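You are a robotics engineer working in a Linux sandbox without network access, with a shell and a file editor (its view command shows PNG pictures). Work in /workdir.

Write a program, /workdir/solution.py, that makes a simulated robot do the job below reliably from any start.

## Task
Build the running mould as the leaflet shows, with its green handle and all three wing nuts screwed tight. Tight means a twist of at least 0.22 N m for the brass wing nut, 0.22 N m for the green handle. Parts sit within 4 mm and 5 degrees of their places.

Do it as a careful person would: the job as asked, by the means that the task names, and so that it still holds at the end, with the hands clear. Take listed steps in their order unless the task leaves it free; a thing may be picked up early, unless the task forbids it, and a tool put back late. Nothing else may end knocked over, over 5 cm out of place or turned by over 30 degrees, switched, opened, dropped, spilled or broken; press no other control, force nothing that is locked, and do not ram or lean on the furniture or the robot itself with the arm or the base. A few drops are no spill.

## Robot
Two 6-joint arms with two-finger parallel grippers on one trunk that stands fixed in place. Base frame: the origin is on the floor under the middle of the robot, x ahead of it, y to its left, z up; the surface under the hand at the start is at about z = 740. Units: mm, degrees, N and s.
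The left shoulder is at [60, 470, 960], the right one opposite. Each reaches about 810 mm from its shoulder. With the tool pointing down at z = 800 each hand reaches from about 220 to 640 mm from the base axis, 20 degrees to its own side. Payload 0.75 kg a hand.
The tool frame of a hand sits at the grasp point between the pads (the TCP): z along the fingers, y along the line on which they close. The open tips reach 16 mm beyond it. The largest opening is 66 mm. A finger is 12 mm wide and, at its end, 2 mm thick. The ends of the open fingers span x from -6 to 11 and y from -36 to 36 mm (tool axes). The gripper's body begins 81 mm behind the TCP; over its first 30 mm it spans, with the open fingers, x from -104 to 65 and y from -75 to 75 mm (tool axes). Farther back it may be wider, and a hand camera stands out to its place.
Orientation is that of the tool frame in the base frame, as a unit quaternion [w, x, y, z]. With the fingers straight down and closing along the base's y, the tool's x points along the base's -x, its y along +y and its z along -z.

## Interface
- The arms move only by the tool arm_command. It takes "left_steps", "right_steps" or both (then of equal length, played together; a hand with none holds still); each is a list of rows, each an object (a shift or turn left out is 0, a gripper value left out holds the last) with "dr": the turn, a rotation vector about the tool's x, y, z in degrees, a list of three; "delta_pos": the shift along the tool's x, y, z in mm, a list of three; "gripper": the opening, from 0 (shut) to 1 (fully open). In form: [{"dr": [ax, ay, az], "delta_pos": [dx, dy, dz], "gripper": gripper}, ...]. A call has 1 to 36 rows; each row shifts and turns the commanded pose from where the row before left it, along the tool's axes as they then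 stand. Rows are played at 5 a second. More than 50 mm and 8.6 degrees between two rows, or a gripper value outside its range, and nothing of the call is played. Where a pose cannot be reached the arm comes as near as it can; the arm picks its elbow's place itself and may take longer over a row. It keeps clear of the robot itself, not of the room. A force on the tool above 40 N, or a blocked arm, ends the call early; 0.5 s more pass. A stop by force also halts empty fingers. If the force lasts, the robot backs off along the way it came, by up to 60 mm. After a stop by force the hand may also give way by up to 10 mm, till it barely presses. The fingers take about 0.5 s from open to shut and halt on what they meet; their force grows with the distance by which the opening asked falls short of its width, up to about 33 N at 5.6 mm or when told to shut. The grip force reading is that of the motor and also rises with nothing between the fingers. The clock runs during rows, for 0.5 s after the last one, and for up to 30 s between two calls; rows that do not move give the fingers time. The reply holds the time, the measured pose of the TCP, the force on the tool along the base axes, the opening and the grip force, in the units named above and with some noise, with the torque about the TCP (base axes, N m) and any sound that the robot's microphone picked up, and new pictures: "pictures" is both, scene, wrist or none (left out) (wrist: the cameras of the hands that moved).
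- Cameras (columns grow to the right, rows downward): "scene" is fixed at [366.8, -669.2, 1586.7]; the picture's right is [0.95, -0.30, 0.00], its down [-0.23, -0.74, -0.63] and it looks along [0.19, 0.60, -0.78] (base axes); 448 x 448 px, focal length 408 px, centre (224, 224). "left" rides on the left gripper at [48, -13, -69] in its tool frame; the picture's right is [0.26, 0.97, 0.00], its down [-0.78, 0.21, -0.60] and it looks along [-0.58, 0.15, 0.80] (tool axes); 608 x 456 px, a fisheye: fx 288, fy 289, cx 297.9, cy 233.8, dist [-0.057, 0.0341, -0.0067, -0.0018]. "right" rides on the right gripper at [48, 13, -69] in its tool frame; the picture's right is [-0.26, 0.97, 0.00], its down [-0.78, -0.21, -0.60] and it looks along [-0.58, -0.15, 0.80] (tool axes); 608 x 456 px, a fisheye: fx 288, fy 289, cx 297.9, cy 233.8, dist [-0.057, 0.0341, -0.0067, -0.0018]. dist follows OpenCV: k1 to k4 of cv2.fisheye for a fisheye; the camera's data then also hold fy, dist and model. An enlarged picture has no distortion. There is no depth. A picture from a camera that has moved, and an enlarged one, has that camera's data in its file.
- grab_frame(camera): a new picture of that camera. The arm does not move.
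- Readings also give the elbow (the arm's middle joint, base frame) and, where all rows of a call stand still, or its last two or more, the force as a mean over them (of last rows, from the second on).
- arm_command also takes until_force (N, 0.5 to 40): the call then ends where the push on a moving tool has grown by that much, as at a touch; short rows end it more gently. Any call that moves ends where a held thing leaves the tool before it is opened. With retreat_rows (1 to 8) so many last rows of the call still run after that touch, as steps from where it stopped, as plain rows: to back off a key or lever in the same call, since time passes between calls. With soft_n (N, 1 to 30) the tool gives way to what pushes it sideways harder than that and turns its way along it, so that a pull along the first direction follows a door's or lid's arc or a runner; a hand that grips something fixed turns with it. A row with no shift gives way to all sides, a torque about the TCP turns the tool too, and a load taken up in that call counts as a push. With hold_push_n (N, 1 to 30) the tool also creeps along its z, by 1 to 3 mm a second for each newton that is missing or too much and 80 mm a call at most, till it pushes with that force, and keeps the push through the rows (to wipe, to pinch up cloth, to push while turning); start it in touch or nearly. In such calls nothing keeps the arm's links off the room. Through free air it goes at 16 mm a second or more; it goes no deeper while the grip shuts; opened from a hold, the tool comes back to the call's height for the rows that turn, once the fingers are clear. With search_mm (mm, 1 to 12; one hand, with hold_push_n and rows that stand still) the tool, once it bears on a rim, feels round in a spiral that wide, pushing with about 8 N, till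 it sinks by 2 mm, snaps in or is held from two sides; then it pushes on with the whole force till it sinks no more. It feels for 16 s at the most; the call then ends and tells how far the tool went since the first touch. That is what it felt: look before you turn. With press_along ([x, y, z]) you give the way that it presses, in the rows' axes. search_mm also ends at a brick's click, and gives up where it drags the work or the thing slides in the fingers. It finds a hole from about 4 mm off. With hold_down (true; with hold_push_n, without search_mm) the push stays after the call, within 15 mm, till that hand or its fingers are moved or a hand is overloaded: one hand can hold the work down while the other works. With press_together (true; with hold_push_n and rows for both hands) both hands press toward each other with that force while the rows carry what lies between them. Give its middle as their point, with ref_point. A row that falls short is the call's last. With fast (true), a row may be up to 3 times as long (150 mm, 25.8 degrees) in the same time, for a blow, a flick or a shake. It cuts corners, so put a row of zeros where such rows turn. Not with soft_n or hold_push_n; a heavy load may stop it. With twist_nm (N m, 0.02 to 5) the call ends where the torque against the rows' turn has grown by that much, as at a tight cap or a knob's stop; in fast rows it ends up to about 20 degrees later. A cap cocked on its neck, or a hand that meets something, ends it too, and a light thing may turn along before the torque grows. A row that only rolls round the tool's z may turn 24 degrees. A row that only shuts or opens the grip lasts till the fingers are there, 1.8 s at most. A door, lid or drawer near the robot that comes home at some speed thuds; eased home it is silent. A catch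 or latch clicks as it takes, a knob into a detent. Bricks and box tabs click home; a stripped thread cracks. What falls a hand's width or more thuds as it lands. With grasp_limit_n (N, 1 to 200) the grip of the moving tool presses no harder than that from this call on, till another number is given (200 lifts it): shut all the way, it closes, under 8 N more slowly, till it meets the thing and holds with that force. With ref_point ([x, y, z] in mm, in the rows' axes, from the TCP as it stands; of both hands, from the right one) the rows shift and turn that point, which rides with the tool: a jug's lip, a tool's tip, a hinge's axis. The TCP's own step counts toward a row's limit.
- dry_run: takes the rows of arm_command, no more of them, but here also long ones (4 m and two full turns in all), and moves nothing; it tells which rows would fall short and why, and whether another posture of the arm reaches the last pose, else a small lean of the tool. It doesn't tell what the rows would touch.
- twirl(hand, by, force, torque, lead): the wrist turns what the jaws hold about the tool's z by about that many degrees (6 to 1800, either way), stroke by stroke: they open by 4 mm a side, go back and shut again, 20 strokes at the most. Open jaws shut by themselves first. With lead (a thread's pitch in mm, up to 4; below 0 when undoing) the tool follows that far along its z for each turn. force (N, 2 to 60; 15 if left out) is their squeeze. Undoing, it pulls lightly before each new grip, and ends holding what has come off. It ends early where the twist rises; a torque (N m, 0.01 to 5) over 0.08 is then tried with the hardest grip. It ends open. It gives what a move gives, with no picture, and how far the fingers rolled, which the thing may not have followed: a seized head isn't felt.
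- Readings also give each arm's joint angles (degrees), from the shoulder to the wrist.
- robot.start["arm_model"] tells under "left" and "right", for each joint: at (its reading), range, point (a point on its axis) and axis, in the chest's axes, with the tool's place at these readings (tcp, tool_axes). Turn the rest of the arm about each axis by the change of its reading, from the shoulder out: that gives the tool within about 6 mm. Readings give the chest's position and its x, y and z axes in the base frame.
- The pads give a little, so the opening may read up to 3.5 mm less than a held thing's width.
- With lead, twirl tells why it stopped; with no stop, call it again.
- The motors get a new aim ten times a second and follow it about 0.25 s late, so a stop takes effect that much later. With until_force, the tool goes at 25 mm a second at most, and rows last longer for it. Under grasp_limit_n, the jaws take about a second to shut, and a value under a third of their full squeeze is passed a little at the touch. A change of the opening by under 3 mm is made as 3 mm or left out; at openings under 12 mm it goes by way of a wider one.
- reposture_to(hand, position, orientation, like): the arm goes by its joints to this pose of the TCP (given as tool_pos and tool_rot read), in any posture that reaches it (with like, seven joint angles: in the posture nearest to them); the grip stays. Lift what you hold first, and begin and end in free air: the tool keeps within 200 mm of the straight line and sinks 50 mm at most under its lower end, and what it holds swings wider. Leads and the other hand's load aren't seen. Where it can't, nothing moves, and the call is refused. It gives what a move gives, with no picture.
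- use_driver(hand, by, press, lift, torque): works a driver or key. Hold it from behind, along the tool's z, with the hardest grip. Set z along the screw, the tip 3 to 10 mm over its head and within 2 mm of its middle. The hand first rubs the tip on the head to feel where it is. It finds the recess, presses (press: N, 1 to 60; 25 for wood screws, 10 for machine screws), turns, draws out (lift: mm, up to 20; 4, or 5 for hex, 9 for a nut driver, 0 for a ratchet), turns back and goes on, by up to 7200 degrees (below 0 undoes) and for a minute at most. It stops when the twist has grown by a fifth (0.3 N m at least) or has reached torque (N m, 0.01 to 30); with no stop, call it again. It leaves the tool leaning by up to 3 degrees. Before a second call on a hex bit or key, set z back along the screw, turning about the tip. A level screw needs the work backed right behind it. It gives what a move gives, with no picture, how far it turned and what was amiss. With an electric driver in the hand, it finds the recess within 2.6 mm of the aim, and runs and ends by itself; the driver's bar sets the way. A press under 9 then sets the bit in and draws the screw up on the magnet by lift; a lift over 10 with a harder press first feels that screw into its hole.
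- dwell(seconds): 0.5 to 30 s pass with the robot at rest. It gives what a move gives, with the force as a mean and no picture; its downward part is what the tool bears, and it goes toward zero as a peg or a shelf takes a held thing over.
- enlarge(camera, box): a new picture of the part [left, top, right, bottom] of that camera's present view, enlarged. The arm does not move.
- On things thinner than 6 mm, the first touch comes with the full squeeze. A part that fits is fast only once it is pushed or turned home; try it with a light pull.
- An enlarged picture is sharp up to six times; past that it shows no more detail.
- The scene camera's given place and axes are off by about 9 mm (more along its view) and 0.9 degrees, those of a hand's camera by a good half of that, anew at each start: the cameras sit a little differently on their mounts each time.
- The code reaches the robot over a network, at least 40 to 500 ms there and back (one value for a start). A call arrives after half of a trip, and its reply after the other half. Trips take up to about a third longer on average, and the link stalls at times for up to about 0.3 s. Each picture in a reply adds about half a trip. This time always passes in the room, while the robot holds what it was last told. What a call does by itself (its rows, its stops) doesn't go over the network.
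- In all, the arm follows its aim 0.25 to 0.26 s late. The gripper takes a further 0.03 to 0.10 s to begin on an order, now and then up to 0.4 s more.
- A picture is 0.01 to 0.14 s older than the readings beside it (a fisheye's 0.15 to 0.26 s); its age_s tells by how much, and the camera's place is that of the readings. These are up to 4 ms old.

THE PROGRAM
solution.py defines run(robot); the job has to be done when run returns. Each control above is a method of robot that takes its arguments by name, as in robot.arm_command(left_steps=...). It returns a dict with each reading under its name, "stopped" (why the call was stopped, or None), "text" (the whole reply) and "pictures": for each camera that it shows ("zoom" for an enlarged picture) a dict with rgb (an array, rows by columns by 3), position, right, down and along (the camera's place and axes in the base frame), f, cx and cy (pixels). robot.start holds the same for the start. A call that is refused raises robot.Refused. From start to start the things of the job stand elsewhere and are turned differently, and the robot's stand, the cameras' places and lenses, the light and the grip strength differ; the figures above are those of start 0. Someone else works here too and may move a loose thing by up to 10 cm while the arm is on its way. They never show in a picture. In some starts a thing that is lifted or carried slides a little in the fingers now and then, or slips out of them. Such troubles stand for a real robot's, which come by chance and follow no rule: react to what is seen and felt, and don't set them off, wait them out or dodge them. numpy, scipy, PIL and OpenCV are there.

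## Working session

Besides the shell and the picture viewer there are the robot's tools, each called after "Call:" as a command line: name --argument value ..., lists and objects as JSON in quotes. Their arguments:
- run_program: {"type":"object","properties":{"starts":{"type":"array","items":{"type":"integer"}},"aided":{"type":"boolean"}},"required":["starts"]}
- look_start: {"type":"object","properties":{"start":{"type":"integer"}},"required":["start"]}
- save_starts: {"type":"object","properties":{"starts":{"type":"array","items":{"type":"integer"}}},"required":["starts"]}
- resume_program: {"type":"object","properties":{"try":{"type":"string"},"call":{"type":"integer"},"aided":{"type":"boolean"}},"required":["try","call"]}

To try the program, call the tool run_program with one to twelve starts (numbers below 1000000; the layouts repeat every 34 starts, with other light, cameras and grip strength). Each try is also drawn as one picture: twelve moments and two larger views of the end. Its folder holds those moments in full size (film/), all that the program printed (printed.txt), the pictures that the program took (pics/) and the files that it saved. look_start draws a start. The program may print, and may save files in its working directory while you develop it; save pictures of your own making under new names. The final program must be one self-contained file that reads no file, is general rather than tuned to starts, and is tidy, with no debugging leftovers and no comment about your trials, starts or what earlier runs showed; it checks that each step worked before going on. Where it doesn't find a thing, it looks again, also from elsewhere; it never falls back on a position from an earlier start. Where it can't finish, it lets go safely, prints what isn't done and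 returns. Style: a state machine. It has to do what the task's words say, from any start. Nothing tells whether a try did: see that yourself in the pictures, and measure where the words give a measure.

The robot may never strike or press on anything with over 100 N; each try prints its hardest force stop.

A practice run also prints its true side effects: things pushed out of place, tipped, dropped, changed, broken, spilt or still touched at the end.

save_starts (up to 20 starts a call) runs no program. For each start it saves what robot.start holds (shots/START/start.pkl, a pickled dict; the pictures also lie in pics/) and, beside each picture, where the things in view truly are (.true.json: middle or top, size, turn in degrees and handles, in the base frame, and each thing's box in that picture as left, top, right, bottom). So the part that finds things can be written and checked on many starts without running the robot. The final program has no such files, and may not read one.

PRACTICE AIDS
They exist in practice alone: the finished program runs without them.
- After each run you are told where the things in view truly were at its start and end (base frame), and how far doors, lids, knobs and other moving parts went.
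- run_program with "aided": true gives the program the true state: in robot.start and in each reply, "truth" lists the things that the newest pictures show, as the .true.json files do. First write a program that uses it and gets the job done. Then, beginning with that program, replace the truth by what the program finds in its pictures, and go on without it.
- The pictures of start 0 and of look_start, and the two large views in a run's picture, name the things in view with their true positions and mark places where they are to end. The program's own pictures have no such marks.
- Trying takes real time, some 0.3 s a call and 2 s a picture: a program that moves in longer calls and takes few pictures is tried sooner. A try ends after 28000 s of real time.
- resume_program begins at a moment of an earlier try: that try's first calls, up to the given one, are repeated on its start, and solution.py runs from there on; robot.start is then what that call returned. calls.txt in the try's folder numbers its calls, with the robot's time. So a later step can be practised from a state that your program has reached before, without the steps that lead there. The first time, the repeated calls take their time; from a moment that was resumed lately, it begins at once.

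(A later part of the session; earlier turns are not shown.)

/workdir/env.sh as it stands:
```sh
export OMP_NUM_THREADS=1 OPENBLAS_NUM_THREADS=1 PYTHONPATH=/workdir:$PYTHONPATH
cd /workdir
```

```bash
. /workdir/env.sh; cd /workdir; cat src/p8_handling.py
```

```text
# ---------------------------------------------------------------- handling the parts

SEEN = 0.36
NEAR = 14.0
DRAG = 8.0


class Stuck(Setback):
    """No hand can get at a part."""

    def __init__(self, body):
        super().__init__(f'there is no free way to move the {body.name}')
        self.body = body


def levelled(T, z):
    return pose(rz(azimuth(T[:3, 0])), [T[0, 3], T[1, 3], z])


def grip_slack(arm):
    return slack([3, 1, 3], [2, 6, 2], arm.tool()[:3, :3], arm.tool()[:3, 3] - arm.load.centre)


def best_fit(views, body, known, starts, loose, reaches=(8, 4, 2)):
    """Fits the body from each of these poses, leaves it at the best and returns its score."""
    twins = [body.at(T) for T in starts]
    scores = [refine(views, twin, known, reaches, loose) for twin in twins]
    best = int(np.argmax(np.array(scores) + 0.01 * (np.arange(len(scores)) == 0)))
    body.T = twins[best].T
    return scores[best]


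class Handler(Rig):
    """Looks for the parts, picks them up, passes them on and puts them down."""

    def glance(self, arm):
        """Pictures from the arm at rest, and from the other if that observes its load; they tell how the load sits in the fingers."""
        self.play(arm, [arm.aim])
        views = [self.view(each) for each in (arm, self.other(arm))[:2 if arm.load and arm.observed else 1]]
        if arm.load:
            self.inspect(arm, views)
        return views

    def inspect(self, arm, views):
        body, tool = arm.load, arm.tool()
        if arm.width < 0.5 * arm.grasp.width:
            raise self.dropped(arm)
        loose, known = grip_slack(arm), self.others(body)
        seeming, slides = shifted(arm.hold, arm.illusion), [pose(None, by * X) for by in (0, -3, 3)]
        score = best_fit(views, body, known, [tool @ slide @ seeming for slide in slides], loose)
        if score < 0.85 * arm.sureness:
            slides = [pose(ry(tip), x * X + z * Z) for tip, x, z in itertools.product((0, -9, 9), (0, -6, 6), (0, -4, 4))]
            score = best_fit(views, body, known, [body.T] + [tool @ slide @ seeming for slide in slides], loose)
        if score < SEEN:
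            swings = [turned(seeming, ry(swing), PAD_X * X + 12 * Z) for swing in range(-150, 151, 12)]
            score = best_fit(views, body, known, [body.T] + [tool @ swing for swing in swings], loose)
        trace(self, 'inspect', body.name, f'{score:.2f}', difference(inv(tool) @ body.T, seeming), arm.width, arm.illusion)
        arm.sureness = score
        arm.carry(body, shifted(inv(tool) @ body.T, -arm.illusion) if score > 0.7 * SEEN else arm.hold)

    def confirm(self, views, body):
        """Fits a part that lies on the bench to new pictures."""
        before, known = body.T, self.others(body)
        score = best_fit(views, body, known, [before] + rolled(body), None)
        if score < 0.55:
            shifts = [shifted(before, by) for by in circle(4, 6)] + [shifted(before, by) for by in circle(9, 10)]
            score = best_fit(views, body, known, [body.T] + shifts, None)
        trace(self, 'confirm', body.name, f'{score:.2f}', difference(body.T, before))
        if score < SEEN:
            body.T = before
            raise Lost(body, 'is not where it was')

    def vantage(self, arm, body, distances, heights=(45, 60, 80), taken=(), shunned=(), blind=np.zeros(3)):
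        """A posture from which the arm's camera sees a body well.

        It looks neither as the taken views do nor along the blind direction, and keeps clear of these postures of the other arm.
        """
        cameras, other = [], self.other(arm)
        for distance, bearing, height, roll in itertools.product(distances, range(0, 360, 30), heights, range(0, 360, 30)):
            back = rz(bearing) @ ry(-height) @ X
            if all(angle_between(back, view.centre - body.centre) > 30 for view in taken):
                cameras.append(frame(-back, rz(roll) @ X, body.centre + distance * back) @ pose(rx(-12)))
        cameras = np.array(cameras)
        tools = cameras @ inv(arm.eye())
        postures = arm.postures(tools)
        cost = strain(arm, tools) + np.nan_to_num(np.abs(postures - arm.q) @ [1, 1, 1, 0.5, 0.5, 0.3]) / 150
        sights = cameras[:, :3, 3] - body.centre
        cost += norm(sights) / 50 + 3 * ramp(np.abs(unit(sights) @ blind), 0.55, 0.9)
        points, found = apply(body.T, probes(body.name)[0][:40]), []
        for index in np.argsort(cost)[:np.isfinite(cost).sum()]:
            q, hand = postures[index], arm.hand(tools[index])
            if len(found) < 30 and self.clearance(arm, q) > 25 and all(arm_gap(arm, q, [hand], other, theirs) > 30 for theirs in shunned):
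                view = View(arm.picture, cameras[index], [arm.hand(hand.T, whole=False), other.hand()])
                found.append((cost[index] + 4 * (1 - view.sees(points, self.others(body, other.load)).mean()), q))
        return min(found, key=lambda f: f[0], default=(np.inf, None))

    def look_round(self, body, count, distance):
        """Pictures of a body's place from several sides, taken by empty hands."""
        views = []
        for _ in range(count):
            options = [(*self.vantage(arm, body, [distance], taken=views), arm) for arm in self.arms if not arm.load]
            cost, goal, arm = min(options, key=lambda option: option[0], default=(np.inf, None, None))
            if np.isfinite(cost):
                self.go(arm, goal)
                views += self.glance(arm)
        return views

    def review(self, views, bodies):
        """Fits these bodies to new views, and searches them for those that are not where they were; returns the missing."""
        doubts, missing = {}, []
        for body in bodies:
            twin, known = body.at(body.T), self.others(body)
            near = nearest_views(views, twin, known, 6) if body.base is None else []
            score = refine(near, twin, known) if near else 1.0
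            body.T = twin.T if score > SEEN else body.T
            if score < 0.55:
                doubts[body] = score
        for body, score in list(doubts.items()):
            known = self.others(*doubts, *(other for other in self.bodies if other.base is body))
            found = find(views, body.name, LEAFLET_AREA if body.name == 'leaflet' else WORK_AREA, self.bench, known)
            if not found and score < SEEN and body.name in GRASPS:
                found = find_tumbled(views, body.name, self.bench, known)
            trace(self, 'doubt', body.name, score, *[x for f in found for x in (f.score, difference(f.T, body.T))])
            if found and found[0].score > max(score, 0.45):
                body.T = found[0].T
            elif score < SEEN:
                missing.append(body)
            del doubts[body]
        return missing

    def park(self, arm):
        self.other(arm).observed = False
        self.back_off(arm)
        self.go(arm, PARK)

    def reach(self, arm, T):
        """Takes the tool to a pose by a free way; the other arm makes room."""
        self.park(self.other(arm))
        self.go(arm, self.posture(arm, T))

    def place(self, arm, T, within=1.2, speed=60.0):
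        self.line(arm, T, speed)
        return self.settle(arm, T, within, 3)

    def withdraw(self, arm, T):
        """Takes the tool straight away to a pose, or upwards as best it can."""
        if np.isfinite(arm.postures(T)).all():
            self.line(arm, T)
        else:
            self.follow(arm, [arm.raised(arm.q, RISE)], 0.2)

    def back_off(self, arm):
        """Takes a hand away from what it is near: a load upwards, empty fingers by the freest way."""
        def freedom(way):
            postures = arm.postures(np.array([shifted(arm.tool(), by * way) for by in (8, 20, 35)]))
            return sum(self.clearance(arm, q) if np.isfinite(q).all() else -FAR for q in postures)

        if arm.push:
            arm.push = 0.0
            self.line(arm, shifted(arm.tool(), 12 * Z), 20)
        for _ in range(3):
            if self.clearance(arm, arm.q) < 15:
                way = Z if arm.load else max((Z, -way_in(arm.tool()), -arm.tool()[:3, 2]), key=freedom)
                self.withdraw(arm, shifted(arm.tool(), 35 * way))

    def ready(self, arm, opening):
        """Sets empty fingers to an opening, after raising them till they have the room for it."""
        self.back_off(arm)
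        for _ in range(3):
            if room(arm, arm.q, [arm.hand(arm.tool(), width) for width in np.linspace(arm.width, opening, 4)], self.bodies) < 12:
                self.withdraw(arm, shifted(arm.tool(), 35 * Z))
        self.grip(arm, opening)

    def lean(self, arm, force):
        """Bears down with this force on what the hand touches or grips."""
        way, aims = bool(force) * np.clip((self.posture(arm, shifted(arm.tool(), -8 * Z)) - arm.q) / 0.2, -1, 1), []
        for arm.push in np.linspace(arm.push, force, 5):
            aims.append(arm.aim_for(arm.q, way))
        self.play(arm, aims + aims[-1:])

    def press(self, arm, T, force):
        """Brings shut fingertips down on what they touch at T, and keeps them pressed on it."""
        self.place(arm, shifted(T, 10 * Z), 2.5)
        self.line(arm, shifted(T, -Z), 20)
        self.lean(arm, force)
        trace(self, 'pressing', difference(arm.tool(), T)[:3], angle_between(T[:3, 2], -Z))
        if arm.tool()[2, 3] < T[2, 3] - 4:
            raise Setback('the fingertips have missed what they were to press on')

    def take(self, arm, body, grasp):
        """Closes the fingers on a part that they stand round."""
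        self.grip(arm, 0)
        if not -4.5 < arm.width - grasp.width < 4:
            width = arm.width
            self.grip(arm, grasp.opening)
            raise Lost(body, f'was not gripped as meant: the fingers closed to {width:.0f} mm')
        seen, meant = inv(arm.tool()) @ body.T, inv(grasp.T)
        tip = rvec(seen[:3, :3] @ meant[:3, :3].T)[1]
        slide = apply(seen @ grasp.T, np.zeros(3)) * [1, 0, 1]
        arm.grasp, arm.sureness, arm.illusion, arm.observed = grasp, 0.55, np.zeros(3), False
        arm.carry(body, pose(ry(tip), slide) @ meant)

    def gauge(self, arm):
        """Learns how far the camera misjudges a narrow load, while that still stands where it is known to be."""
        known = arm.hold
        self.glance(arm)
        arm.illusion = (arm.hold @ inv(known))[:3, 3] * [1, 0, 1]
        arm.carry(arm.load, shifted(arm.hold, -arm.illusion))

    def pick(self, arm, body, grasp):
        """Lifts a part, unless a close look shows that it does not lie right for this grasp."""
        self.ready(arm, grasp.opening)
        for back, move in ((RISE, self.reach), (NEAR, self.place)):
            move(arm, backed(body.T @ grasp.T, back))
            self.confirm(self.glance(arm), body)
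            if abs((body.T @ grasp.T)[2, 1]) > grasp.slant + 0.05 or lowest(arm.hand(body.T @ grasp.T, grasp.opening)) < -2:
                return self.back_off(arm)
        self.failures[body, grasp] += 1
        self.line(arm, body.T @ grasp.T, 30)
        if self.settle(arm, body.T @ grasp.T, 0.8, 3) > 4:
            raise Lost(body, 'could not be reached: the fingers met something')
        self.take(arm, body, grasp)
        self.failures[body, grasp] -= 1
        if body.name == 'stock':
            self.gauge(arm)
        start, T = arm.tool(), body.T
        self.withdraw(arm, shifted(start, RISE * Z))
        self.glance(arm)
        if arm.sureness < SEEN or gap(arm.hold, inv(grasp.T))[1] > 25:
            self.line(arm, shifted(start, 3 * Z), 30)
            self.let_go(arm)
            body.T, self.failures[body, grasp] = T, self.failures[body, grasp] + 1
            raise Lost(body, 'did not hang in the fingers as meant')
        self.back_off(arm)

    def let_go(self, arm, aloft=False):
        self.grip(arm, arm.grasp.opening)
        arm.load = None
        self.withdraw(arm, backed(arm.tool(), RISE, aloft))

    def put(self, arm, T):
        body = arm.load
        self.reach(arm, shifted(T, RISE * Z) @ inv(arm.hold))
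        self.glance(arm)
        down = shifted(T, max(-1, -lowest(arm.hand(T @ inv(arm.hold), arm.grasp.opening))) * Z) @ inv(arm.hold)
        self.place(arm, shifted(down, 7 * Z))
        self.line(arm, down, 15)
        self.let_go(arm)
        body.T = T
        self.confirm(self.glance(arm), body)

    def unload(self, arm, anyhow):
        """Puts a load down where it can be taken again; if need be, lets go of it as it is held, just above the bench."""
        body = arm.load
        steps = Plan(self, body, [body.T], np.inf, aside=True).steps
        if len(steps) == 1:
            return self.put(arm, steps[0].T)
        poses, costs = set_downs(self, body, [body.T[:3, :3]])
        tools = poses @ inv(arm.hold)
        tools = shifted(tools, max(0, 3 - lowest(arm.hand(tools[0], arm.grasp.opening))) * Z)
        for T in tools[np.argsort(costs + strain(arm, tools))[:300 * anyhow]]:
            if tightness(arm, T, arm.grasp.opening, self.others(body)) < 1:
                return self.put(arm, T @ arm.hold)

    def hand_over(self, giver, T, taker, grasp):
        body, views = giver.load, []
        self.reach(giver, T @ inv(giver.hold))
        self.glance(giver)
        self.grip(taker, grasp.opening)
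        self.go(taker, self.posture(taker, backed(body.T @ grasp.T, RISE, True)))
        for back, slides in ((RISE, itertools.product((0, -6, 6), (0, -5, 5, -10, 10))), (NEAR, [(0, 0)])):
            self.place(taker, backed(body.T @ grasp.T, back, True))
            views += self.glance(taker)
            before, starts = body.T, [giver.tool() @ shifted(giver.hold, [x, 0, z]) for x, z in slides]
            score = best_fit(views, body, self.others(body), starts, slack(3, 4))
            trace(self, 'taker sees', score, difference(inv(giver.tool()) @ body.T, giver.hold))
            giver.hold = inv(giver.tool()) @ (body.T if score > SEEN else before)
        self.failures[body, grasp] += 1
        self.place(taker, body.T @ grasp.T, 1.0, 30)
        self.take(taker, body, grasp)
        self.failures[body, grasp] -= 1
        self.let_go(giver, True)
        self.glance(taker)

    def slide(self, body):
        """With shut fingertips, slides a part that no grasp gets at along the bench."""
        way = best_slide(self, body)
        if not way:
            raise Stuck(body)
        (arm, T, by, pressing), before = way, body.centre
        trace(self, 'slide', body.name, arm.name, by, angle_between(T[:3, 2], -Z), pressing)
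        self.ready(arm, 0)
        self.reach(arm, backed(T, RISE))
        self.confirm(self.glance(arm), body)
        self.failures[body] += 1
        T = shifted(T, (body.centre - before) * [1, 1, 0])
        if pressing:
            self.press(arm, T, DRAG)
            self.line(arm, shifted(arm.tool(), by), 40)
        else:
            self.place(arm, backed(T, NEAR))
            self.place(arm, T, speed=30)
            self.line(arm, shifted(T, by + 8 * unit(by)), 40)
            self.line(arm, shifted(T, by))
        trace(self, 'slid', difference(arm.tool(), shifted(T, by))[:3])
        body.T = shifted(body.T, by)
        self.ready(arm, OPEN)
        views = self.look_round(body, 2, 200 + body.shape.radius)
        starts = [shifted(turned(body.T, rz(yaw), body.centre), -short * unit(by)) for short in (0, 10, 20, 30) for yaw in (0, -12, 12, -24, 24)]
        best_fit(views, body, self.others(body), starts, None, (12, 8, 4, 2))
        if self.review(views, [body]):
            raise Lost(body, 'has not slid as meant')

    def bring(self, body, goals, costs=0.0, ghosts=(), aside=False):
        """Moves a part till a hand holds it ready for the last step of its plan; returns that step."""
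        for _ in range(10):
            steps = Plan(self, body, goals, costs, ghosts, aside).steps
            trace(self, body.name, show(steps))
            if not steps and any(arm.load is body for arm in self.arms):
                raise Stuck(body)
            if not steps:
                self.slide(body)
                continue
            step = steps[0]
            if len(steps) == 1:
                return step
            if step.kind == START:
                body.T = step.T
                self.pick(step.arm, body, step.grasp)
            elif step.kind == DOWN:
                self.put(step.arm, step.T)
            else:
                self.hand_over(step.arm, step.T, steps[1].arm, steps[1].grasp)
        raise Setback(f'the {body.name} does not get to its place')
```

```bash
. /workdir/env.sh; cd /workdir; cat src/p7_planning.py
```

```text
# ---------------------------------------------------------------- grasps and the order of moves

class Grasp:
    """The tool's pose in a part's frame. Only a final grasp can put the part in its place.

    On the bench, the line on which the fingers close may rise by the slant at the most.
    """

    def __init__(self, contact, approach, closing, depth, width, final, cost, slant=0.75):
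        self.T = frame(approach, closing, contact) @ pose(None, [-PAD_X, 0, depth - TIP])
        self.width, self.final, self.cost, self.slant = width, final, cost, slant
        self.opening, self.floor = min(width + 17, OPEN), 0.3

    def at(self, T):
        """The grasp as it has turned out; with it, a part may be let go a little above the bench."""
        grasp = copy.copy(self)
        grasp.T, grasp.floor = T, -4.0
        return grasp


def fan(contact, approach, closing, depth, width, tilts, final=False, cost=0.0, slant=0.75):
    """Grasps at one place, tilted about the line on which the fingers close, either way round."""
    return [Grasp(contact, rmat(tilt * closing) @ approach, way * closing, depth, width, final, cost + abs(tilt) / 200, slant)
            for tilt in tilts for way in (1, -1)]


def on_axis(height, depth, width):
    """Grasps from above with the part's axis on that of the wrist."""
    return [Grasp([0, way * PAD_X, height], -Z, way * X, depth, width, True, 0) for way in (1, -1)]


TILTS = (0, -15, 15, -30, 30, -45, 45, -57, 57)
WING_TIPS = [g for depth, tilts, cost in ((3.6, (45, 135), 0), (4.5, (65, 90, 115), 0), (3, (35, 145), 0.3))
             for g in fan([0, 0, 14.6], -Z, X, depth, 41, np.outer(tilts, (-1, 1)).ravel(), cost=cost, slant=0.15)]
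GRASPS = dict(
    slipper=fan([4, 0, 10], -Z, Y, 5, 50, TILTS, True) + fan([19, 0, 29], -Z, Y, 7, 44, TILTS, True, 0.2),
    stock=fan([0, 10, 58], -Z, X, 12, 18, TILTS[:5], True) + fan([0, 55, 58], -Z, X, 12, 18, TILTS)
    + [g for side in (-X, X) for g in fan([0, 83, 52.5], side, Z, 5, 35, (0, -30, 30), cost=0.5)],
    brace=fan([0, 0, 8], -Z, Y, 4.5, 24, TILTS[:5], True) + fan([0, 0, 8.5], -Z, Y, 4, 24, TILTS[5:], True)
    + [g for x in (-55, 55) for g in fan([x, 0, 8], -Z, Y, 4.2, 24, (0, -25, 25, -45, 45), cost=0.7)]
    + [g for side in (-Y, Y) for g in fan([30, 0, 5.8], side, Z, 7, 11.6, (0, -30, 30), cost=0.5)],
    nut=on_axis(15, 9, 41) + WING_TIPS
    + fan([0, 1, 5], -Y, Z, 3, 11, TILTS[:5], cost=1) + fan([0, 4, 4.6], -Y, Z, 3, 9.5, TILTS[:3], cost=1.4)
    + [g for side in (-1, 1) for g in fan([3 * side, 4.3, 4.6], -Y, Z, 3, 9.5, (44 * side, 52 * side), cost=1.6)]
    + fan([0, 0, 4.5], Z, Y, 4, 15, (0, -30, 30, -60, 60), cost=1.5)
    + [g for side in (-1, 1) for g in fan([13.5 * side, 0, 10.5], -Y, unit([side, 0, -1]), 4, 10, (38 * side, 48 * side), cost=1.5)],
    handle=on_axis(32, 9, 36) + fan([0, 0, 32], -Z, X, 8, 36, np.outer((22, 38, 52, 77, 105, 122, 135, 160), (-1, 1)).ravel())
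    + fan([0, 0, 22], -Y, Z, 5, 44, TILTS, cost=0.7)
    + [g for side in (-1, 1) for g in fan([0, 0, 32], -Y, unit([side, 0, 0.5]), 6, 39, (-35 * side, -42 * side, 42 * side, 55 * side), cost=1.5)],
    template=[g for y in (60, 82, 104) for g in fan([0, y, 64], -Z, X, 6, 23, TILTS, True, abs(y - 82) / 100)]
    + [g for y, z in ((63, 50.8), (82, 52), (101, 50.8)) for g in fan([10.5, y, z], -X, Z, 7.5, 41, (0, -20, 20, -40, 40))]
    + [g for y in (55, 82, 109) for g in fan([-10.5, y, 64], X, Z, 6, 16, (0, -20, 20, -40, 40), cost=abs(y - 82) / 100)]
    + [g for y in (60, 104) for g in fan([0, y, 62], Z, X, 5, 23, (0, -20, 20, -40, 40))])


@functools.cache
def crowding(name, grasp):
    """A cost for how near the part comes to the hand's camera."""
    room = SHAPES[name].distance(apply(grasp.T, [[48, 0, -69]]))[0]
    return 3 * ramp(room, 65, 20) ** 2 if room > 15 else np.inf


def dislike(rig, body, grasp):
    """What speaks against a grasp wherever the part lies."""
    return grasp.cost + crowding(body.name, grasp) + 2 * rig.failures[body, grasp]


def way_in(T):
    """The direction in which open fingers come down on a part without touching it."""
    return unit(T[..., :3, 1] * T[..., 2:3, 1] - Z)


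def backed(T, by, aloft=False):
    """The tool so far back on its way to a part that lies on the bench or is held aloft."""
    return shifted(T, -by * np.where(np.asarray(aloft)[..., None], T[..., :3, 2], way_in(T)))


RISE = 45.0
COMFORT = np.array([30, 9, 30, 50, 30, 45])


def leeway(q):
    return np.minimum(q - LIMITS[:, 0], LIMITS[:, 1] - q)


def strain(arm, tools, aloft=False, fine=False):
    """How awkward it is for the arm to come down to these tool poses; inf where it cannot. Fine work needs a bent elbow."""
    q, above = arm.postures(tools), arm.postures(backed(tools, RISE, aloft))
    cost = (ramp(leeway(q), COMFORT, 0) ** 2).sum(-1) + (np.abs(q - above).max(-1) / 40) ** 2 + (q[..., 3] / 170) ** 2
    cost = cost + np.where(fine, np.maximum(65 - q[..., 2], 0) / 18, np.maximum(45 - q[..., 2], 0) / 14) ** 2
    return np.where(np.isfinite(cost) & (leeway(q) > COMFORT / 15).all(-1), cost, np.inf)


def grasp_strain(arm, grasp, poses, aloft=False, fine=False):
    """The strain of a grasp on a part at these poses; inf where the fingers would meet the bench."""
    tools, cost = poses @ grasp.T, np.full(len(poses), np.inf)
    aloft, fine = np.broadcast_arrays(aloft, fine, cost)[:2]
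    heights = (tools[:, 2, :3] @ hand_shape(round(grasp.opening)).corners.T).min(1) + tools[:, 2, 3] - BENCH
    usable = (heights > grasp.floor) & (aloft | (np.abs(tools[:, 2, 1]) < grasp.slant))
    cost[usable] = strain(arm, tools[usable], aloft[usable], fine[usable])
    return cost


def tightness(arm, T, opening, bodies, ghosts=(), aloft=False, part=None):
    """A cost for how near the hand comes to things on its way to a pose; inf if it is too near, or meets the part it is after."""
    least = FAR
    for back in (0, 20, RISE):
        tool = backed(T, back, aloft)
        q, hand = arm.postures(tool), arm.hand(tool, opening)
        if np.isnan(q).any() or part and separation(hand, part) < 1.5:
            return np.inf
        least = min(least, room(arm, q, [hand], bodies) - back / 10,
                    *(min(separation(hand, ghost), limb_gap(arm.limbs(q), ghost)) - 18 for ghost in ghosts))
    return 2 * ramp(least, 10, 1) ** 2 if least > 1 else np.inf


def aliases(body):
    """The poses that a part has as well; a round part's x axis is made level."""
    if body.name != 'handle':
        return np.array([body.T, body.T @ pose(rx(180), [0, 0, 11.6])][:2 if body.name == 'brace' else 1])
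    axis = body.T[:3, 2]
    if abs(axis[2]) > 0.9:
        return np.array([body.T @ pose(rz(yaw)) for yaw in range(0, 360, 15)])
    return frame(axis, Z, body.T[:3, 3])[None]


def picking_cost(rig, body, others):
    """The cost of the easiest grasp on a part as it lies among others."""
    poses, best = aliases(body), np.inf
    options = [(cost + dislike(rig, body, grasp), arm, T, grasp) for arm in rig.arms for grasp in GRASPS[body.name]
               for cost, T in zip(grasp_strain(arm, grasp, poses), poses)]
    for cost, arm, T, grasp in sorted(options, key=lambda option: option[0]):
        if cost < best:
            best = min(best, cost + tightness(arm, T @ grasp.T, grasp.opening, others, part=body.at(T)))
    return best


GRID = 5.0
GRID_SIZE = ((WORK_AREA[1] - WORK_AREA[0]) / GRID).astype(int) + 40


def cells(points):
    return np.clip(np.rint((points[..., :2] - WORK_AREA[0]) / GRID).astype(np.int32) + 20, 0, GRID_SIZE - 1)


def look_up(table):
    return lambda points: table[tuple(np.moveaxis(cells(points), -1, 0))]


def heights(solids):
    """A map of the bench with the tops of these convex solids."""
    table = np.zeros(GRID_SIZE, np.float32)
    for corners in sorted(solids, key=lambda corners: corners[:, 2].max()):
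        cv2.fillConvexPoly(table, cv2.convexHull(cells(corners)[:, ::-1].copy()), corners[:, 2].max())
    return table


def skyline(bodies, ghosts):
    """A function of places on the bench: how high a hand has to stay there."""
    tables = [cv2.dilate(heights([apply(body.T, hull) for body in group for hull in body.shape.hulls]), disc(size)) + margin
              for group, size, margin in ((bodies, 3, 3), (ghosts, 9, 20))]
    return look_up(np.maximum(*tables))


def free_room(bench, bodies):
    """Functions of places on the bench: how far from its rim, and how far from these bodies."""
    masks = heights([bench.corners]) > 0, heights([apply(body.T, body.shape.corners) for body in bodies]) == 0
    return [look_up(GRID * np.minimum(cv2.distanceTransform(mask.astype(np.uint8), cv2.DIST_L2, 5), 100)) for mask in masks]


def lying_about(shape, turns, step):
    """Poses all over the near part of the bench."""
    places = np.mgrid[220:640:step, -560:561:step, :1].reshape(3, -1).T
    return np.vstack([shifted(np.repeat(resting(shape, R, np.zeros(2))[None], len(places), 0), places) for R in turns])


FRONT = 710.0
STABLE = dict(slipper=[np.eye(3)], stock=[np.eye(3)], brace=[np.eye(3)], nut=[np.eye(3), rx(90) @ rz(17)],
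              handle=[np.eye(3), rx(77), rx(180)], template=[ry(90), ry(-69)])


def set_downs(rig, body, lies):
    """Poses in which a part may be put down on the bench's front in one of these lies, and a cost for the lack of room there."""
    poses = lying_about(body.shape, [rz(yaw) @ R for R in lies for yaw in range(0, 360, 30)], 40)
    rim, things = free_room(rig.bench, rig.others(body) + rig.reserved + [TRUNK])
    points = spread(poses, probes(body.name)[1][:30])
    rim, things = np.minimum(rim(points), FRONT - points[..., 0]).min(1), things(points).min(1)
    cost = 1.5 * ramp(things, 100, 10) ** 2 + ramp(rim, 50, 10) ** 2 + norm(poses[:, :2, 3] - body.centre[:2]) / 700
    return poses[(rim > 15) & (things > 15)], cost[(rim > 15) & (things > 15)]


@functools.cache
def meeting_poses(name):
    """Poses in the air between the arms, where one hand may take a part from the other."""
    turns = Rotation.random(900, rng=0).as_matrix()
    places = np.random.default_rng(0).uniform([300, -50, BENCH + 170], [460, 50, BENCH + 240], (len(turns), 3))
    return np.array([pose(R, p - R @ SHAPES[name].centre) for R, p in zip(turns, places)])


@functools.cache
def clash(giving, taking):
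    """A cost for how close two hands come with these grasps on one part."""
    giver, taker = (Body('', hand_shape(round(g.opening)), g.T) for g in (giving, taking))
    least = min(separation(giver.at(shifted(giver.T, -a * giver.T[:3, 2])), taker.at(shifted(taker.T, -b * taker.T[:3, 2])))
                for a, b in ((0, 0), (20, 0), (0, 20)))
    return 2 * ramp(least, 25, 6) ** 2 if least > 6 else np.inf


START, GOAL, DOWN, AIR = range(4)
OVERHEAD = dict(slipper=45 * Z, stock=86 * Z, template=90 * Z + 40 * X, brace=56 * Z, nut=35 * Z, handle=35 * Z)
PASSING = dict(template=2, brace=2, stock=2, nut=6)
TAKERS = {name: WING_TIPS if name == 'nut' else [grasp for grasp in grasps if grasp.final] for name, grasps in GRASPS.items()}
DEAD_END = 24.0
Step = collections.namedtuple('Step', 'arm kind T grasp')


class Plan:
    """The cheapest chain of grasps, set-downs and handovers that takes a part to one of its goals.

    Each step is an arm with a grasp on the part at a pose. Collisions are checked only along the
    cheapest chain, and then the search is repeated, till a chain holds. Ghosts are what will stand
    on the bench when the part is needed, and some parts will be gone by then. A plan that puts the
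    part aside is carried out before that, and ends at its first set-down.
    """

    def __init__(self, rig, body, goals, goal_costs=0.0, ghosts=(), aside=False, gone=()):
        self.rig, self.body, self.ghosts, self.aside, self.gone = rig, body, ghosts, aside, gone
        self.holder = next((k for k, arm in enumerate(rig.arms) if arm.load is body), None)
        self.grasps = GRASPS[body.name] + [arm.grasp for arm in rig.arms if arm.load is body]
        downs, down_costs = set_downs(rig, body, STABLE[body.name])
        groups = [aliases(body), np.array(goals), downs,
                  meeting_poses(body.name)[:None if body.name in PASSING else 0]]
        self.poses, self.kind = np.vstack(groups), np.repeat(range(4), [len(group) for group in groups])
        self.extra = np.zeros(len(self.poses))
        self.extra[self.kind == GOAL], self.extra[self.kind == DOWN] = goal_costs, down_costs
        self.cost = np.empty((2, len(self.poses), len(self.grasps)), np.float32)
        goal, overhead = self.kind == GOAL, groups[GOAL] @ pose(None, OVERHEAD[body.name])
        for (k, arm), (index, grasp) in itertools.product(enumerate(rig.arms), enumerate(self.grasps)):
            cost = grasp_strain(arm, grasp, self.poses, self.kind == AIR, goal & (body.name != 'slipper'))
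            cost[goal] += np.where(grasp.final & (leeway(arm.postures(overhead @ grasp.T)) > 3).all(1), 0, np.inf)
            self.cost[k, :, index] = cost + (dislike(rig, body, grasp) if grasp in GRASPS[body.name] else 0)
        self.prune()
        self.checked = set()
        self.total, self.steps = self.search()

    def prune(self):
        """Rules out the set-downs at which the hand would plainly be among other things."""
        roof = skyline(self.rig.others(self.body, *self.gone) + [TRUNK], self.ghosts)
        for index, grasp in enumerate(self.grasps):
            nodes = np.flatnonzero((self.kind == DOWN) & np.isfinite(self.cost[..., index]).any(0))
            points = spread(self.poses[nodes] @ grasp.T, hand_shape(round(grasp.opening)).skin[::20])
            self.cost[:, nodes[(points[..., 2] < roof(points)).any(1)], index] = np.inf

    def cheapest(self):
        """The cheapest chain as far as is known: its cost, and the arm, pose and grasp of each step, as numbers."""
        count, cost = len(GRASPS[self.body.name]), self.cost
        ends, air = np.flatnonzero((self.kind == GOAL) | (self.kind == DOWN)), np.flatnonzero(self.kind == AIR)
        passing = np.full((2, len(self.grasps), count), np.inf)
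        takers = [index for index, grasp in enumerate(GRASPS[self.body.name]) if grasp in TAKERS[self.body.name]]
        for (k, given), taken in itertools.product(np.argwhere(np.isfinite(cost[:, air]).any(1)), takers):
            passing[k, given, taken] = PASSING[self.body.name] + clash(self.grasps[given], self.grasps[taken])
            if np.isfinite(passing[k, given, taken]):
                passing[k, given, taken] += (cost[k, air, given] + cost[1 - k, air, taken]).min()
        lying, legs = np.where(self.kind == GOAL, self.extra, np.inf), []
        for first in [False] * 3 + [True]:
            if first and self.aside:
                lying = np.where(self.kind == DOWN, np.minimum(lying, self.extra + DEAD_END), np.inf)
            putting = (cost[:, ends] + lying[ends, None]).min(1)
            once = np.minimum(putting, (passing + putting[::-1, None, :count]).min(2))
            holding = np.minimum(putting, (passing + once[::-1, None, :count]).min(2))
            legs.append((lying, putting, once, holding))
            lying = np.where(self.kind == GOAL, lying, self.extra + 2 + (cost + holding[:, None])[..., :count].min((0, 2)))

        node, chain = lying[self.kind == START].argmin(), []
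        total = lying[node] if self.holder is None else holding[self.holder, count]
        for lying, putting, once, holding in legs[::-1] if np.isfinite(total) else []:
            if chain or self.holder is None:
                k, index = np.unravel_index((cost[:, node] + holding)[:, :count].argmin(), (2, count))
                chain.append((k, node, index))
            else:
                k, index = self.holder, count
            for now, then in ((holding, once), (once, putting)):
                if now[k, index] < putting[k, index]:
                    taken = (passing[k, index] + then[1 - k, :count]).argmin()
                    node = air[(cost[k, air, index] + cost[1 - k, air, taken]).argmin()]
                    chain += [(k, node, index), (1 - k, node, taken)]
                    k, index = 1 - k, taken
            node = ends[(cost[k, ends, index] + lying[ends]).argmin()]
            chain.append((k, node, index))
            if self.kind[node] == GOAL or self.aside and lying[node] == self.extra[node] + DEAD_END:
                break
        return total, chain

    def tightness(self, k, node, index):
        grasp, kind = self.grasps[index], self.kind[node]
        if self.ghosts and kind == GOAL:
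            return 0.0
        return tightness(self.rig.arms[k], self.poses[node] @ grasp.T, grasp.opening, self.rig.others(self.body, *self.gone),
                         self.ghosts if kind == DOWN or not self.aside else (), kind == AIR,
                         self.body.at(self.poses[node]) if grasp in GRASPS[self.body.name] else None)

    def search(self):
        """The cost and the steps of the cheapest chain that holds; no steps if there is none."""
        for _ in range(150):
            (total, chain), before = self.cheapest(), self.cost.copy()
            first = self.holder is None and not self.checked
            starts = [tuple(step) for step in np.argwhere(np.isfinite(self.cost[:, self.kind == START]))] if first else []
            for step in set(chain + starts) - self.checked:
                self.cost[step] += self.tightness(*step)
                self.checked.add(step)
            for given, taken in zip(chain, chain[1:]):
                if self.kind[given[1]] == AIR and given[0] != taken[0] and not self.can_meet(given, taken):
                    self.cost[:, given[1]] = np.inf
            if all(self.cost[step] < before[step] + 0.1 for step in chain):
                steps = [Step(self.rig.arms[k], self.kind[node], self.poses[node], self.grasps[index]) for k, node, index in chain]
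                return total, steps[:[step.kind for step in steps].index(DOWN) + 1] if self.aside and steps else steps
        return np.inf, []

    def can_meet(self, *steps):
        (giver, p), (taker, q) = ((self.rig.arms[k], self.rig.arms[k].postures(self.poses[node] @ self.grasps[index].T))
                                  for k, node, index in steps)
        return min(norm(giver.limbs(p)[:, None] - taker.limbs(q)).min() - 2 * LIMB, limb_gap(giver.limbs(p), taker.hand(taker.tool(q))),
                   limb_gap(taker.limbs(q), giver.hand(giver.tool(p)))) > 30


def touches(spots, tilts, random):
    """Tool poses, leaning at random between these tilts, in which shut fingertips touch one of the spots from above."""
    corners = hand_shape(0).corners
    while True:
        T = pose(rz(random.uniform(0, 360)) @ ry(180 - random.uniform(*tilts)) @ rz(random.uniform(0, 360))) @ pose(None, [-PAD_X, 0, -TIP])
        yield shifted(T, spots[random.integers(len(spots))] - apply(T, corners[corners[:, 2] == TIP])[:, 2].min() * Z)


FACES = dict(slipper=[(Z, [60, 0, 17.6]), (Z, [-60, 0, 17.6])], stock=[(-X, [-9, 55, 50]), (X, [9, 55, 50])],
             brace=[(-Z, [0, 0, 0]), (Z, [0, 0, 11.6]), (Y, [0, 12, 6])], template=[(X, [11.5, 83, 50]), (-X, [9.5, 83, 42])])
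WOODEN = ('slipper', 'stock', 'brace')
Slide = collections.namedtuple('Slide', 'arm T by pressing')


def slide_shifts(rig, body):
    """The shifts along the bench that take a part to where a hand can take it; the best first."""
    others, shifts, shares = rig.others(body), [], np.linspace(0, 1, 7)[1:]
    apart = np.array([separation(body, other) for other in others])
    for by in np.vstack([circle(length, 16) for length in (50, 80, 120, 160)]):
        way = [body.at(shifted(body.T, share * by)) for share in shares]
        clear = all((np.array([separation(twin, other) for other in others]) > np.minimum(apart + 0.2 * share * norm(by) - 1, 18)).all()
                    for twin, share in zip(way, shares))
        if clear and rig.bench.distance(apply(way[-1].T, body.shape.corners) + Z).max() < -10:
            barred = ramp(min((separation(way[-1], ghost) for ghost in rig.reserved), default=FAR), FAR, 20)
            shifts.append((picking_cost(rig, way[-1], others) + 2 * barred + norm(by) / 150, by))
    return [by for cost, by in sorted(shifts, key=lambda shift: shift[0]) if np.isfinite(cost)]


def slide_poses(rig, body, by, pressing):
    """Tool poses in which shut fingertips press on a part's upper face, or stand ready to push it through its middle."""
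    if pressing:
        faces = [apply(body.T, spot) for normal, spot in FACES.get(body.name, []) if body.T[2, :3] @ normal > 0.8]
        spots, probe, gaps = np.array(faces).reshape(-1, 3), 8 * Z, (3, FAR)
    else:
        line = apply(body.T, probes(body.name)[0]).mean(0) - np.outer(np.arange(-20, body.shape.radius + 40, 1.5), unit(by))
        spots, probe, gaps = np.vstack([np.insert(line[:, :2], 2, BENCH + z, 1) for z in (3.5, 6, 10)]), 0, (4, 9)
        spots = spots[np.abs(body.shape.distance(apply(inv(body.T), spots)) - 14) < 11]
    for T in itertools.islice(touches(spots, (0, 60), rig.random), min(600 * len(spots), 1500)):
        hand = Body('', hand_shape(0), shifted(T, probe))
        apart = separation(hand, body)
        ahead = (separation(hand.at(shifted(T, 3 * unit(by) + rise * Z)), body) for rise in (0, 3))
        wrist = apply(T, hand.shape.corners[hand.shape.corners[:, 2] < 0])[:, 2].min() - BENCH
        if wrist > 10 and gaps[0] < apart < gaps[1] and (pressing or next(ahead) < apart - 1.6 and next(ahead) < apart + 0.3):
            yield T


def best_slide(rig, body):
    """How fingertips slide a part to where a hand can take it. Wood mostly follows them if they press on it; the rest is better pushed."""
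    shifts, others = slide_shifts(rig, body)[:12], rig.others(body)
    first = body.name in WOODEN and rig.failures[body] % 2 == 0
    for pressing, by in itertools.product((first, not first), shifts):
        tools = np.array(list(slide_poses(rig, body, by, pressing))).reshape(-1, 4, 4)
        options = [(cost, arm, T) for arm in rig.arms
                   for cost, T in zip(sum(strain(arm, shifted(tools, share * by), fine=True) for share in (0, 0.5, 1)), tools)]
        for cost, arm, T in sorted((option for option in options if np.isfinite(option[0])), key=lambda option: option[0])[:80]:
            if all(tightness(arm, shifted(T, share * by), 0, others, part=None if pressing or share else body) < 0.8 for share in (0, 0.3, 0.6, 1)):
                return Slide(arm, T, by, pressing)
    return None


# ---------------------------------------------------------------- where the parts belong

State = enum.Enum('State', 'SURVEY PREPARE SLIPPER STOCK TEMPLATE HANDLE LOW_BRACE HIGH_BRACE LOW_NUT HIGH_NUT STOCK_NUT '
                           'CHECK RECOVER GIVE_UP DONE')
Place = collections.namedtuple('Place', 'part stud seats')
Stud = collections.namedtuple('Stud', 'part top')
STUDS = dict(centre=Stud('slipper', [*CENTRE_STUD, 78.9]), low=Stud('slipper', [*LOW_STUD, 90.8]),
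             high=Stud('slipper', [*HIGH_STUD, 102.8]), stock=Stud('stock', [*(STOCK_STUD - CENTRE_STUD), 102.7]))


def seats(spot, z, yaws=(0,)):
    return np.array([pose(rz(yaw), [*spot, z]) for yaw in yaws])


def brace_seats(post, stud, z):
    return seats((post + stud)[:2] / 2, z, azimuth(stud - post) + np.array([0, 180]))


ANY_WAY = range(0, 360, 30)
PLACES = {
    State.SLIPPER: Place('slipper', None, seats((0, 0), 0)),
    State.STOCK: Place('stock', 'centre', seats(CENTRE_STUD, 0)),
    State.TEMPLATE: Place('template', 'centre', seats(CENTRE_STUD, 0)),
    State.HANDLE: Place('handle', 'centre', seats(CENTRE_STUD, 72, ANY_WAY)),
    State.LOW_BRACE: Place('brace', 'low', brace_seats(LOW_STUD, STOCK_STUD, 71.8)),
    State.HIGH_BRACE: Place('brace', 'high', brace_seats(HIGH_STUD, STOCK_STUD, 83.8)),
    State.LOW_NUT: Place('nut', 'low', seats(LOW_STUD, 83.6, ANY_WAY)),
    State.HIGH_NUT: Place('nut', 'high', seats(HIGH_STUD, 95.6, ANY_WAY)),
    State.STOCK_NUT: Place('nut', 'stock', seats(STOCK_STUD, 95.6, ANY_WAY))}
SCREWS = ('handle', 'nut')
ELBOW_ROOM = 24.0


def ghosts(site, before=None):
    """The mould as it will stand on a site before this step, or in the end."""
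    return [Body(place.part, SHAPES[place.part], site @ place.seats[0])
            for state, place in PLACES.items() if before is None or state.value < before.value]


@functools.cache
def props(state):
    """Tool poses, in the slipper's frame, in which shut fingertips hold the mould down while a hand turns this screw."""
    mould = ghosts(np.eye(4), State(state.value + 1))
    turning = Shape().lathe(0, 0, [(45, 0), (65, 75)]).lathe(0, 0, [(100, 85), (100, 400)]).done(20)
    mould.append(Body('', turning, shifted(mould[-1].T, 3 * Z * (state is State.HANDLE))))
    if state is State.HANDLE:
        spots = [[x, y, top] for x, top in ((-118.5, 71.8), (118.5, 83.8)) for y in (-11, 11)]
    else:
        spots = [[x, y, 17.6] for x in (-64, 64) for y in (-10, 10)] + [[0, -35, 70], [0, 75, 72]]
        spots += [apply(body.T, [x, 0, 11.6]) for body in mould if body.name == 'brace' for x in (-50, 0, 50)]

    def clear(T):
        hands = [Body('', hand_shape(0), backed(shifted(T, rise * Z), back, True)) for rise, back in ((6, 0), (12, 25), (12, RISE))]
        return all(separation(hand, body) > 5 and apply(hand.T, hand.shape.corners)[:, 2].min() > 15 for hand in hands for body in mould)

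    return np.array(list(itertools.islice(filter(clear, touches(spots, (15, 58), np.random.default_rng(0))), 300)))


def upright_strain(arm, places):
    """The strain of standing straight above these places with the wrist's roll in mid range."""
    outward = unit((places - arm.shoulder) * [1, 1, 0])
    tools = np.zeros((len(places), 4, 4))
    tools[:, :3], tools[:, 3, 3] = np.stack([-outward, np.cross(Z, outward), 0 * outward - Z, places], 2), 1
    return strain(arm, tools, fine=True)


def screwing_strain(rig, sites, state, held):
    """How awkward it is on each site for one arm to turn a screw, and for the other to hold the mould if it is to be held."""
    screws, costs = spread(sites, PLACES[state].seats[:1, :3, 3] + (37 if state is State.HANDLE else 22) * Z)[:, 0], []
    for arm in rig.arms:
        costs.append(2 * upright_strain(arm, screws))
        able = np.isfinite(costs[-1])
        if held and able.any():
            costs[-1][able] += np.min([strain(rig.other(arm), sites[able] @ T, True) for T in props(state)[:150]], 0)
    return np.minimum(*costs)


def sites(rig, slipper):
    """Unlike poses for the slipper at which the arms can build the mould, and their rough costs; the best first."""
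    poses = np.vstack([[slipper.T], lying_about(slipper.shape, [rz(yaw) for yaw in range(0, 360, 10)], 20)])
    cost = np.r_[0, 2 + norm(poses[1:, :2, 3] - slipper.T[:2, 3]) / 700]
    base = np.mgrid[-130:131:20, -25:26:50, :1].reshape(3, -1).T
    outline = np.vstack([base, np.mgrid[-9:10:18, -46:176:17, :1].reshape(3, -1).T])
    rim, fixtures = (f(spread(poses, outline)).min(1) for f in free_room(rig.bench, [b for b in rig.bodies if b.name not in GRASPS]))
    cost = cost + np.where((rim > 10) & (fixtures > 35), 2 * ramp(rim, 35, 10) ** 2 + 3 * ramp(fixtures, 110, 35) ** 2, np.inf)
    poses, cost = poses[np.isfinite(cost)], cost[np.isfinite(cost)]
    for body in rig.others(slipper):
        if body.name in GRASPS:
            apart = free_room(rig.bench, [body])[1](spread(poses, base if body.name == 'stock' else outline)).min(1)
            cost = cost + np.where(apart < ELBOW_ROOM + GRID, 5 if body.name == 'template' else 3, 1.5 * ramp(apart, 90, ELBOW_ROOM) ** 2)
    screws = [state for state, place in PLACES.items() if place.part in SCREWS]
    bound = cost + sum(screwing_strain(rig, poses, state, False) for state in screws)
    best = np.argsort(bound)[:min(3000, np.isfinite(bound).sum())]
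    poses, cost = poses[best], cost[best] + sum(screwing_strain(rig, poses[best], state, True) for state in screws)
    for name in ('stock', 'template', 'brace'):
        for place, body in zip([place for place in PLACES.values() if place.part == name], rig.named(name)):
            handed = name == 'template' and body.T[2, 2] < 0.8
            cost = cost + np.min([strain(arm, poses @ place.seats[0] @ grasp.T, fine=True) + dislike(rig, body, grasp)
                                  + (2 + 2 * handed) * ((arm.side * body.T[1, 3] > 0) != handed)
                                  for arm in rig.arms for grasp in GRASPS[name] if grasp.final], 0)
    best = []
    for index in np.argsort(cost)[:np.isfinite(cost).sum()]:
        if len(best) < 12 and all((np.array(gap(poses[index], poses[other])) > (45, 25)).any() for other in best):
            best.append(index)
    return poses[best], cost[best]
```

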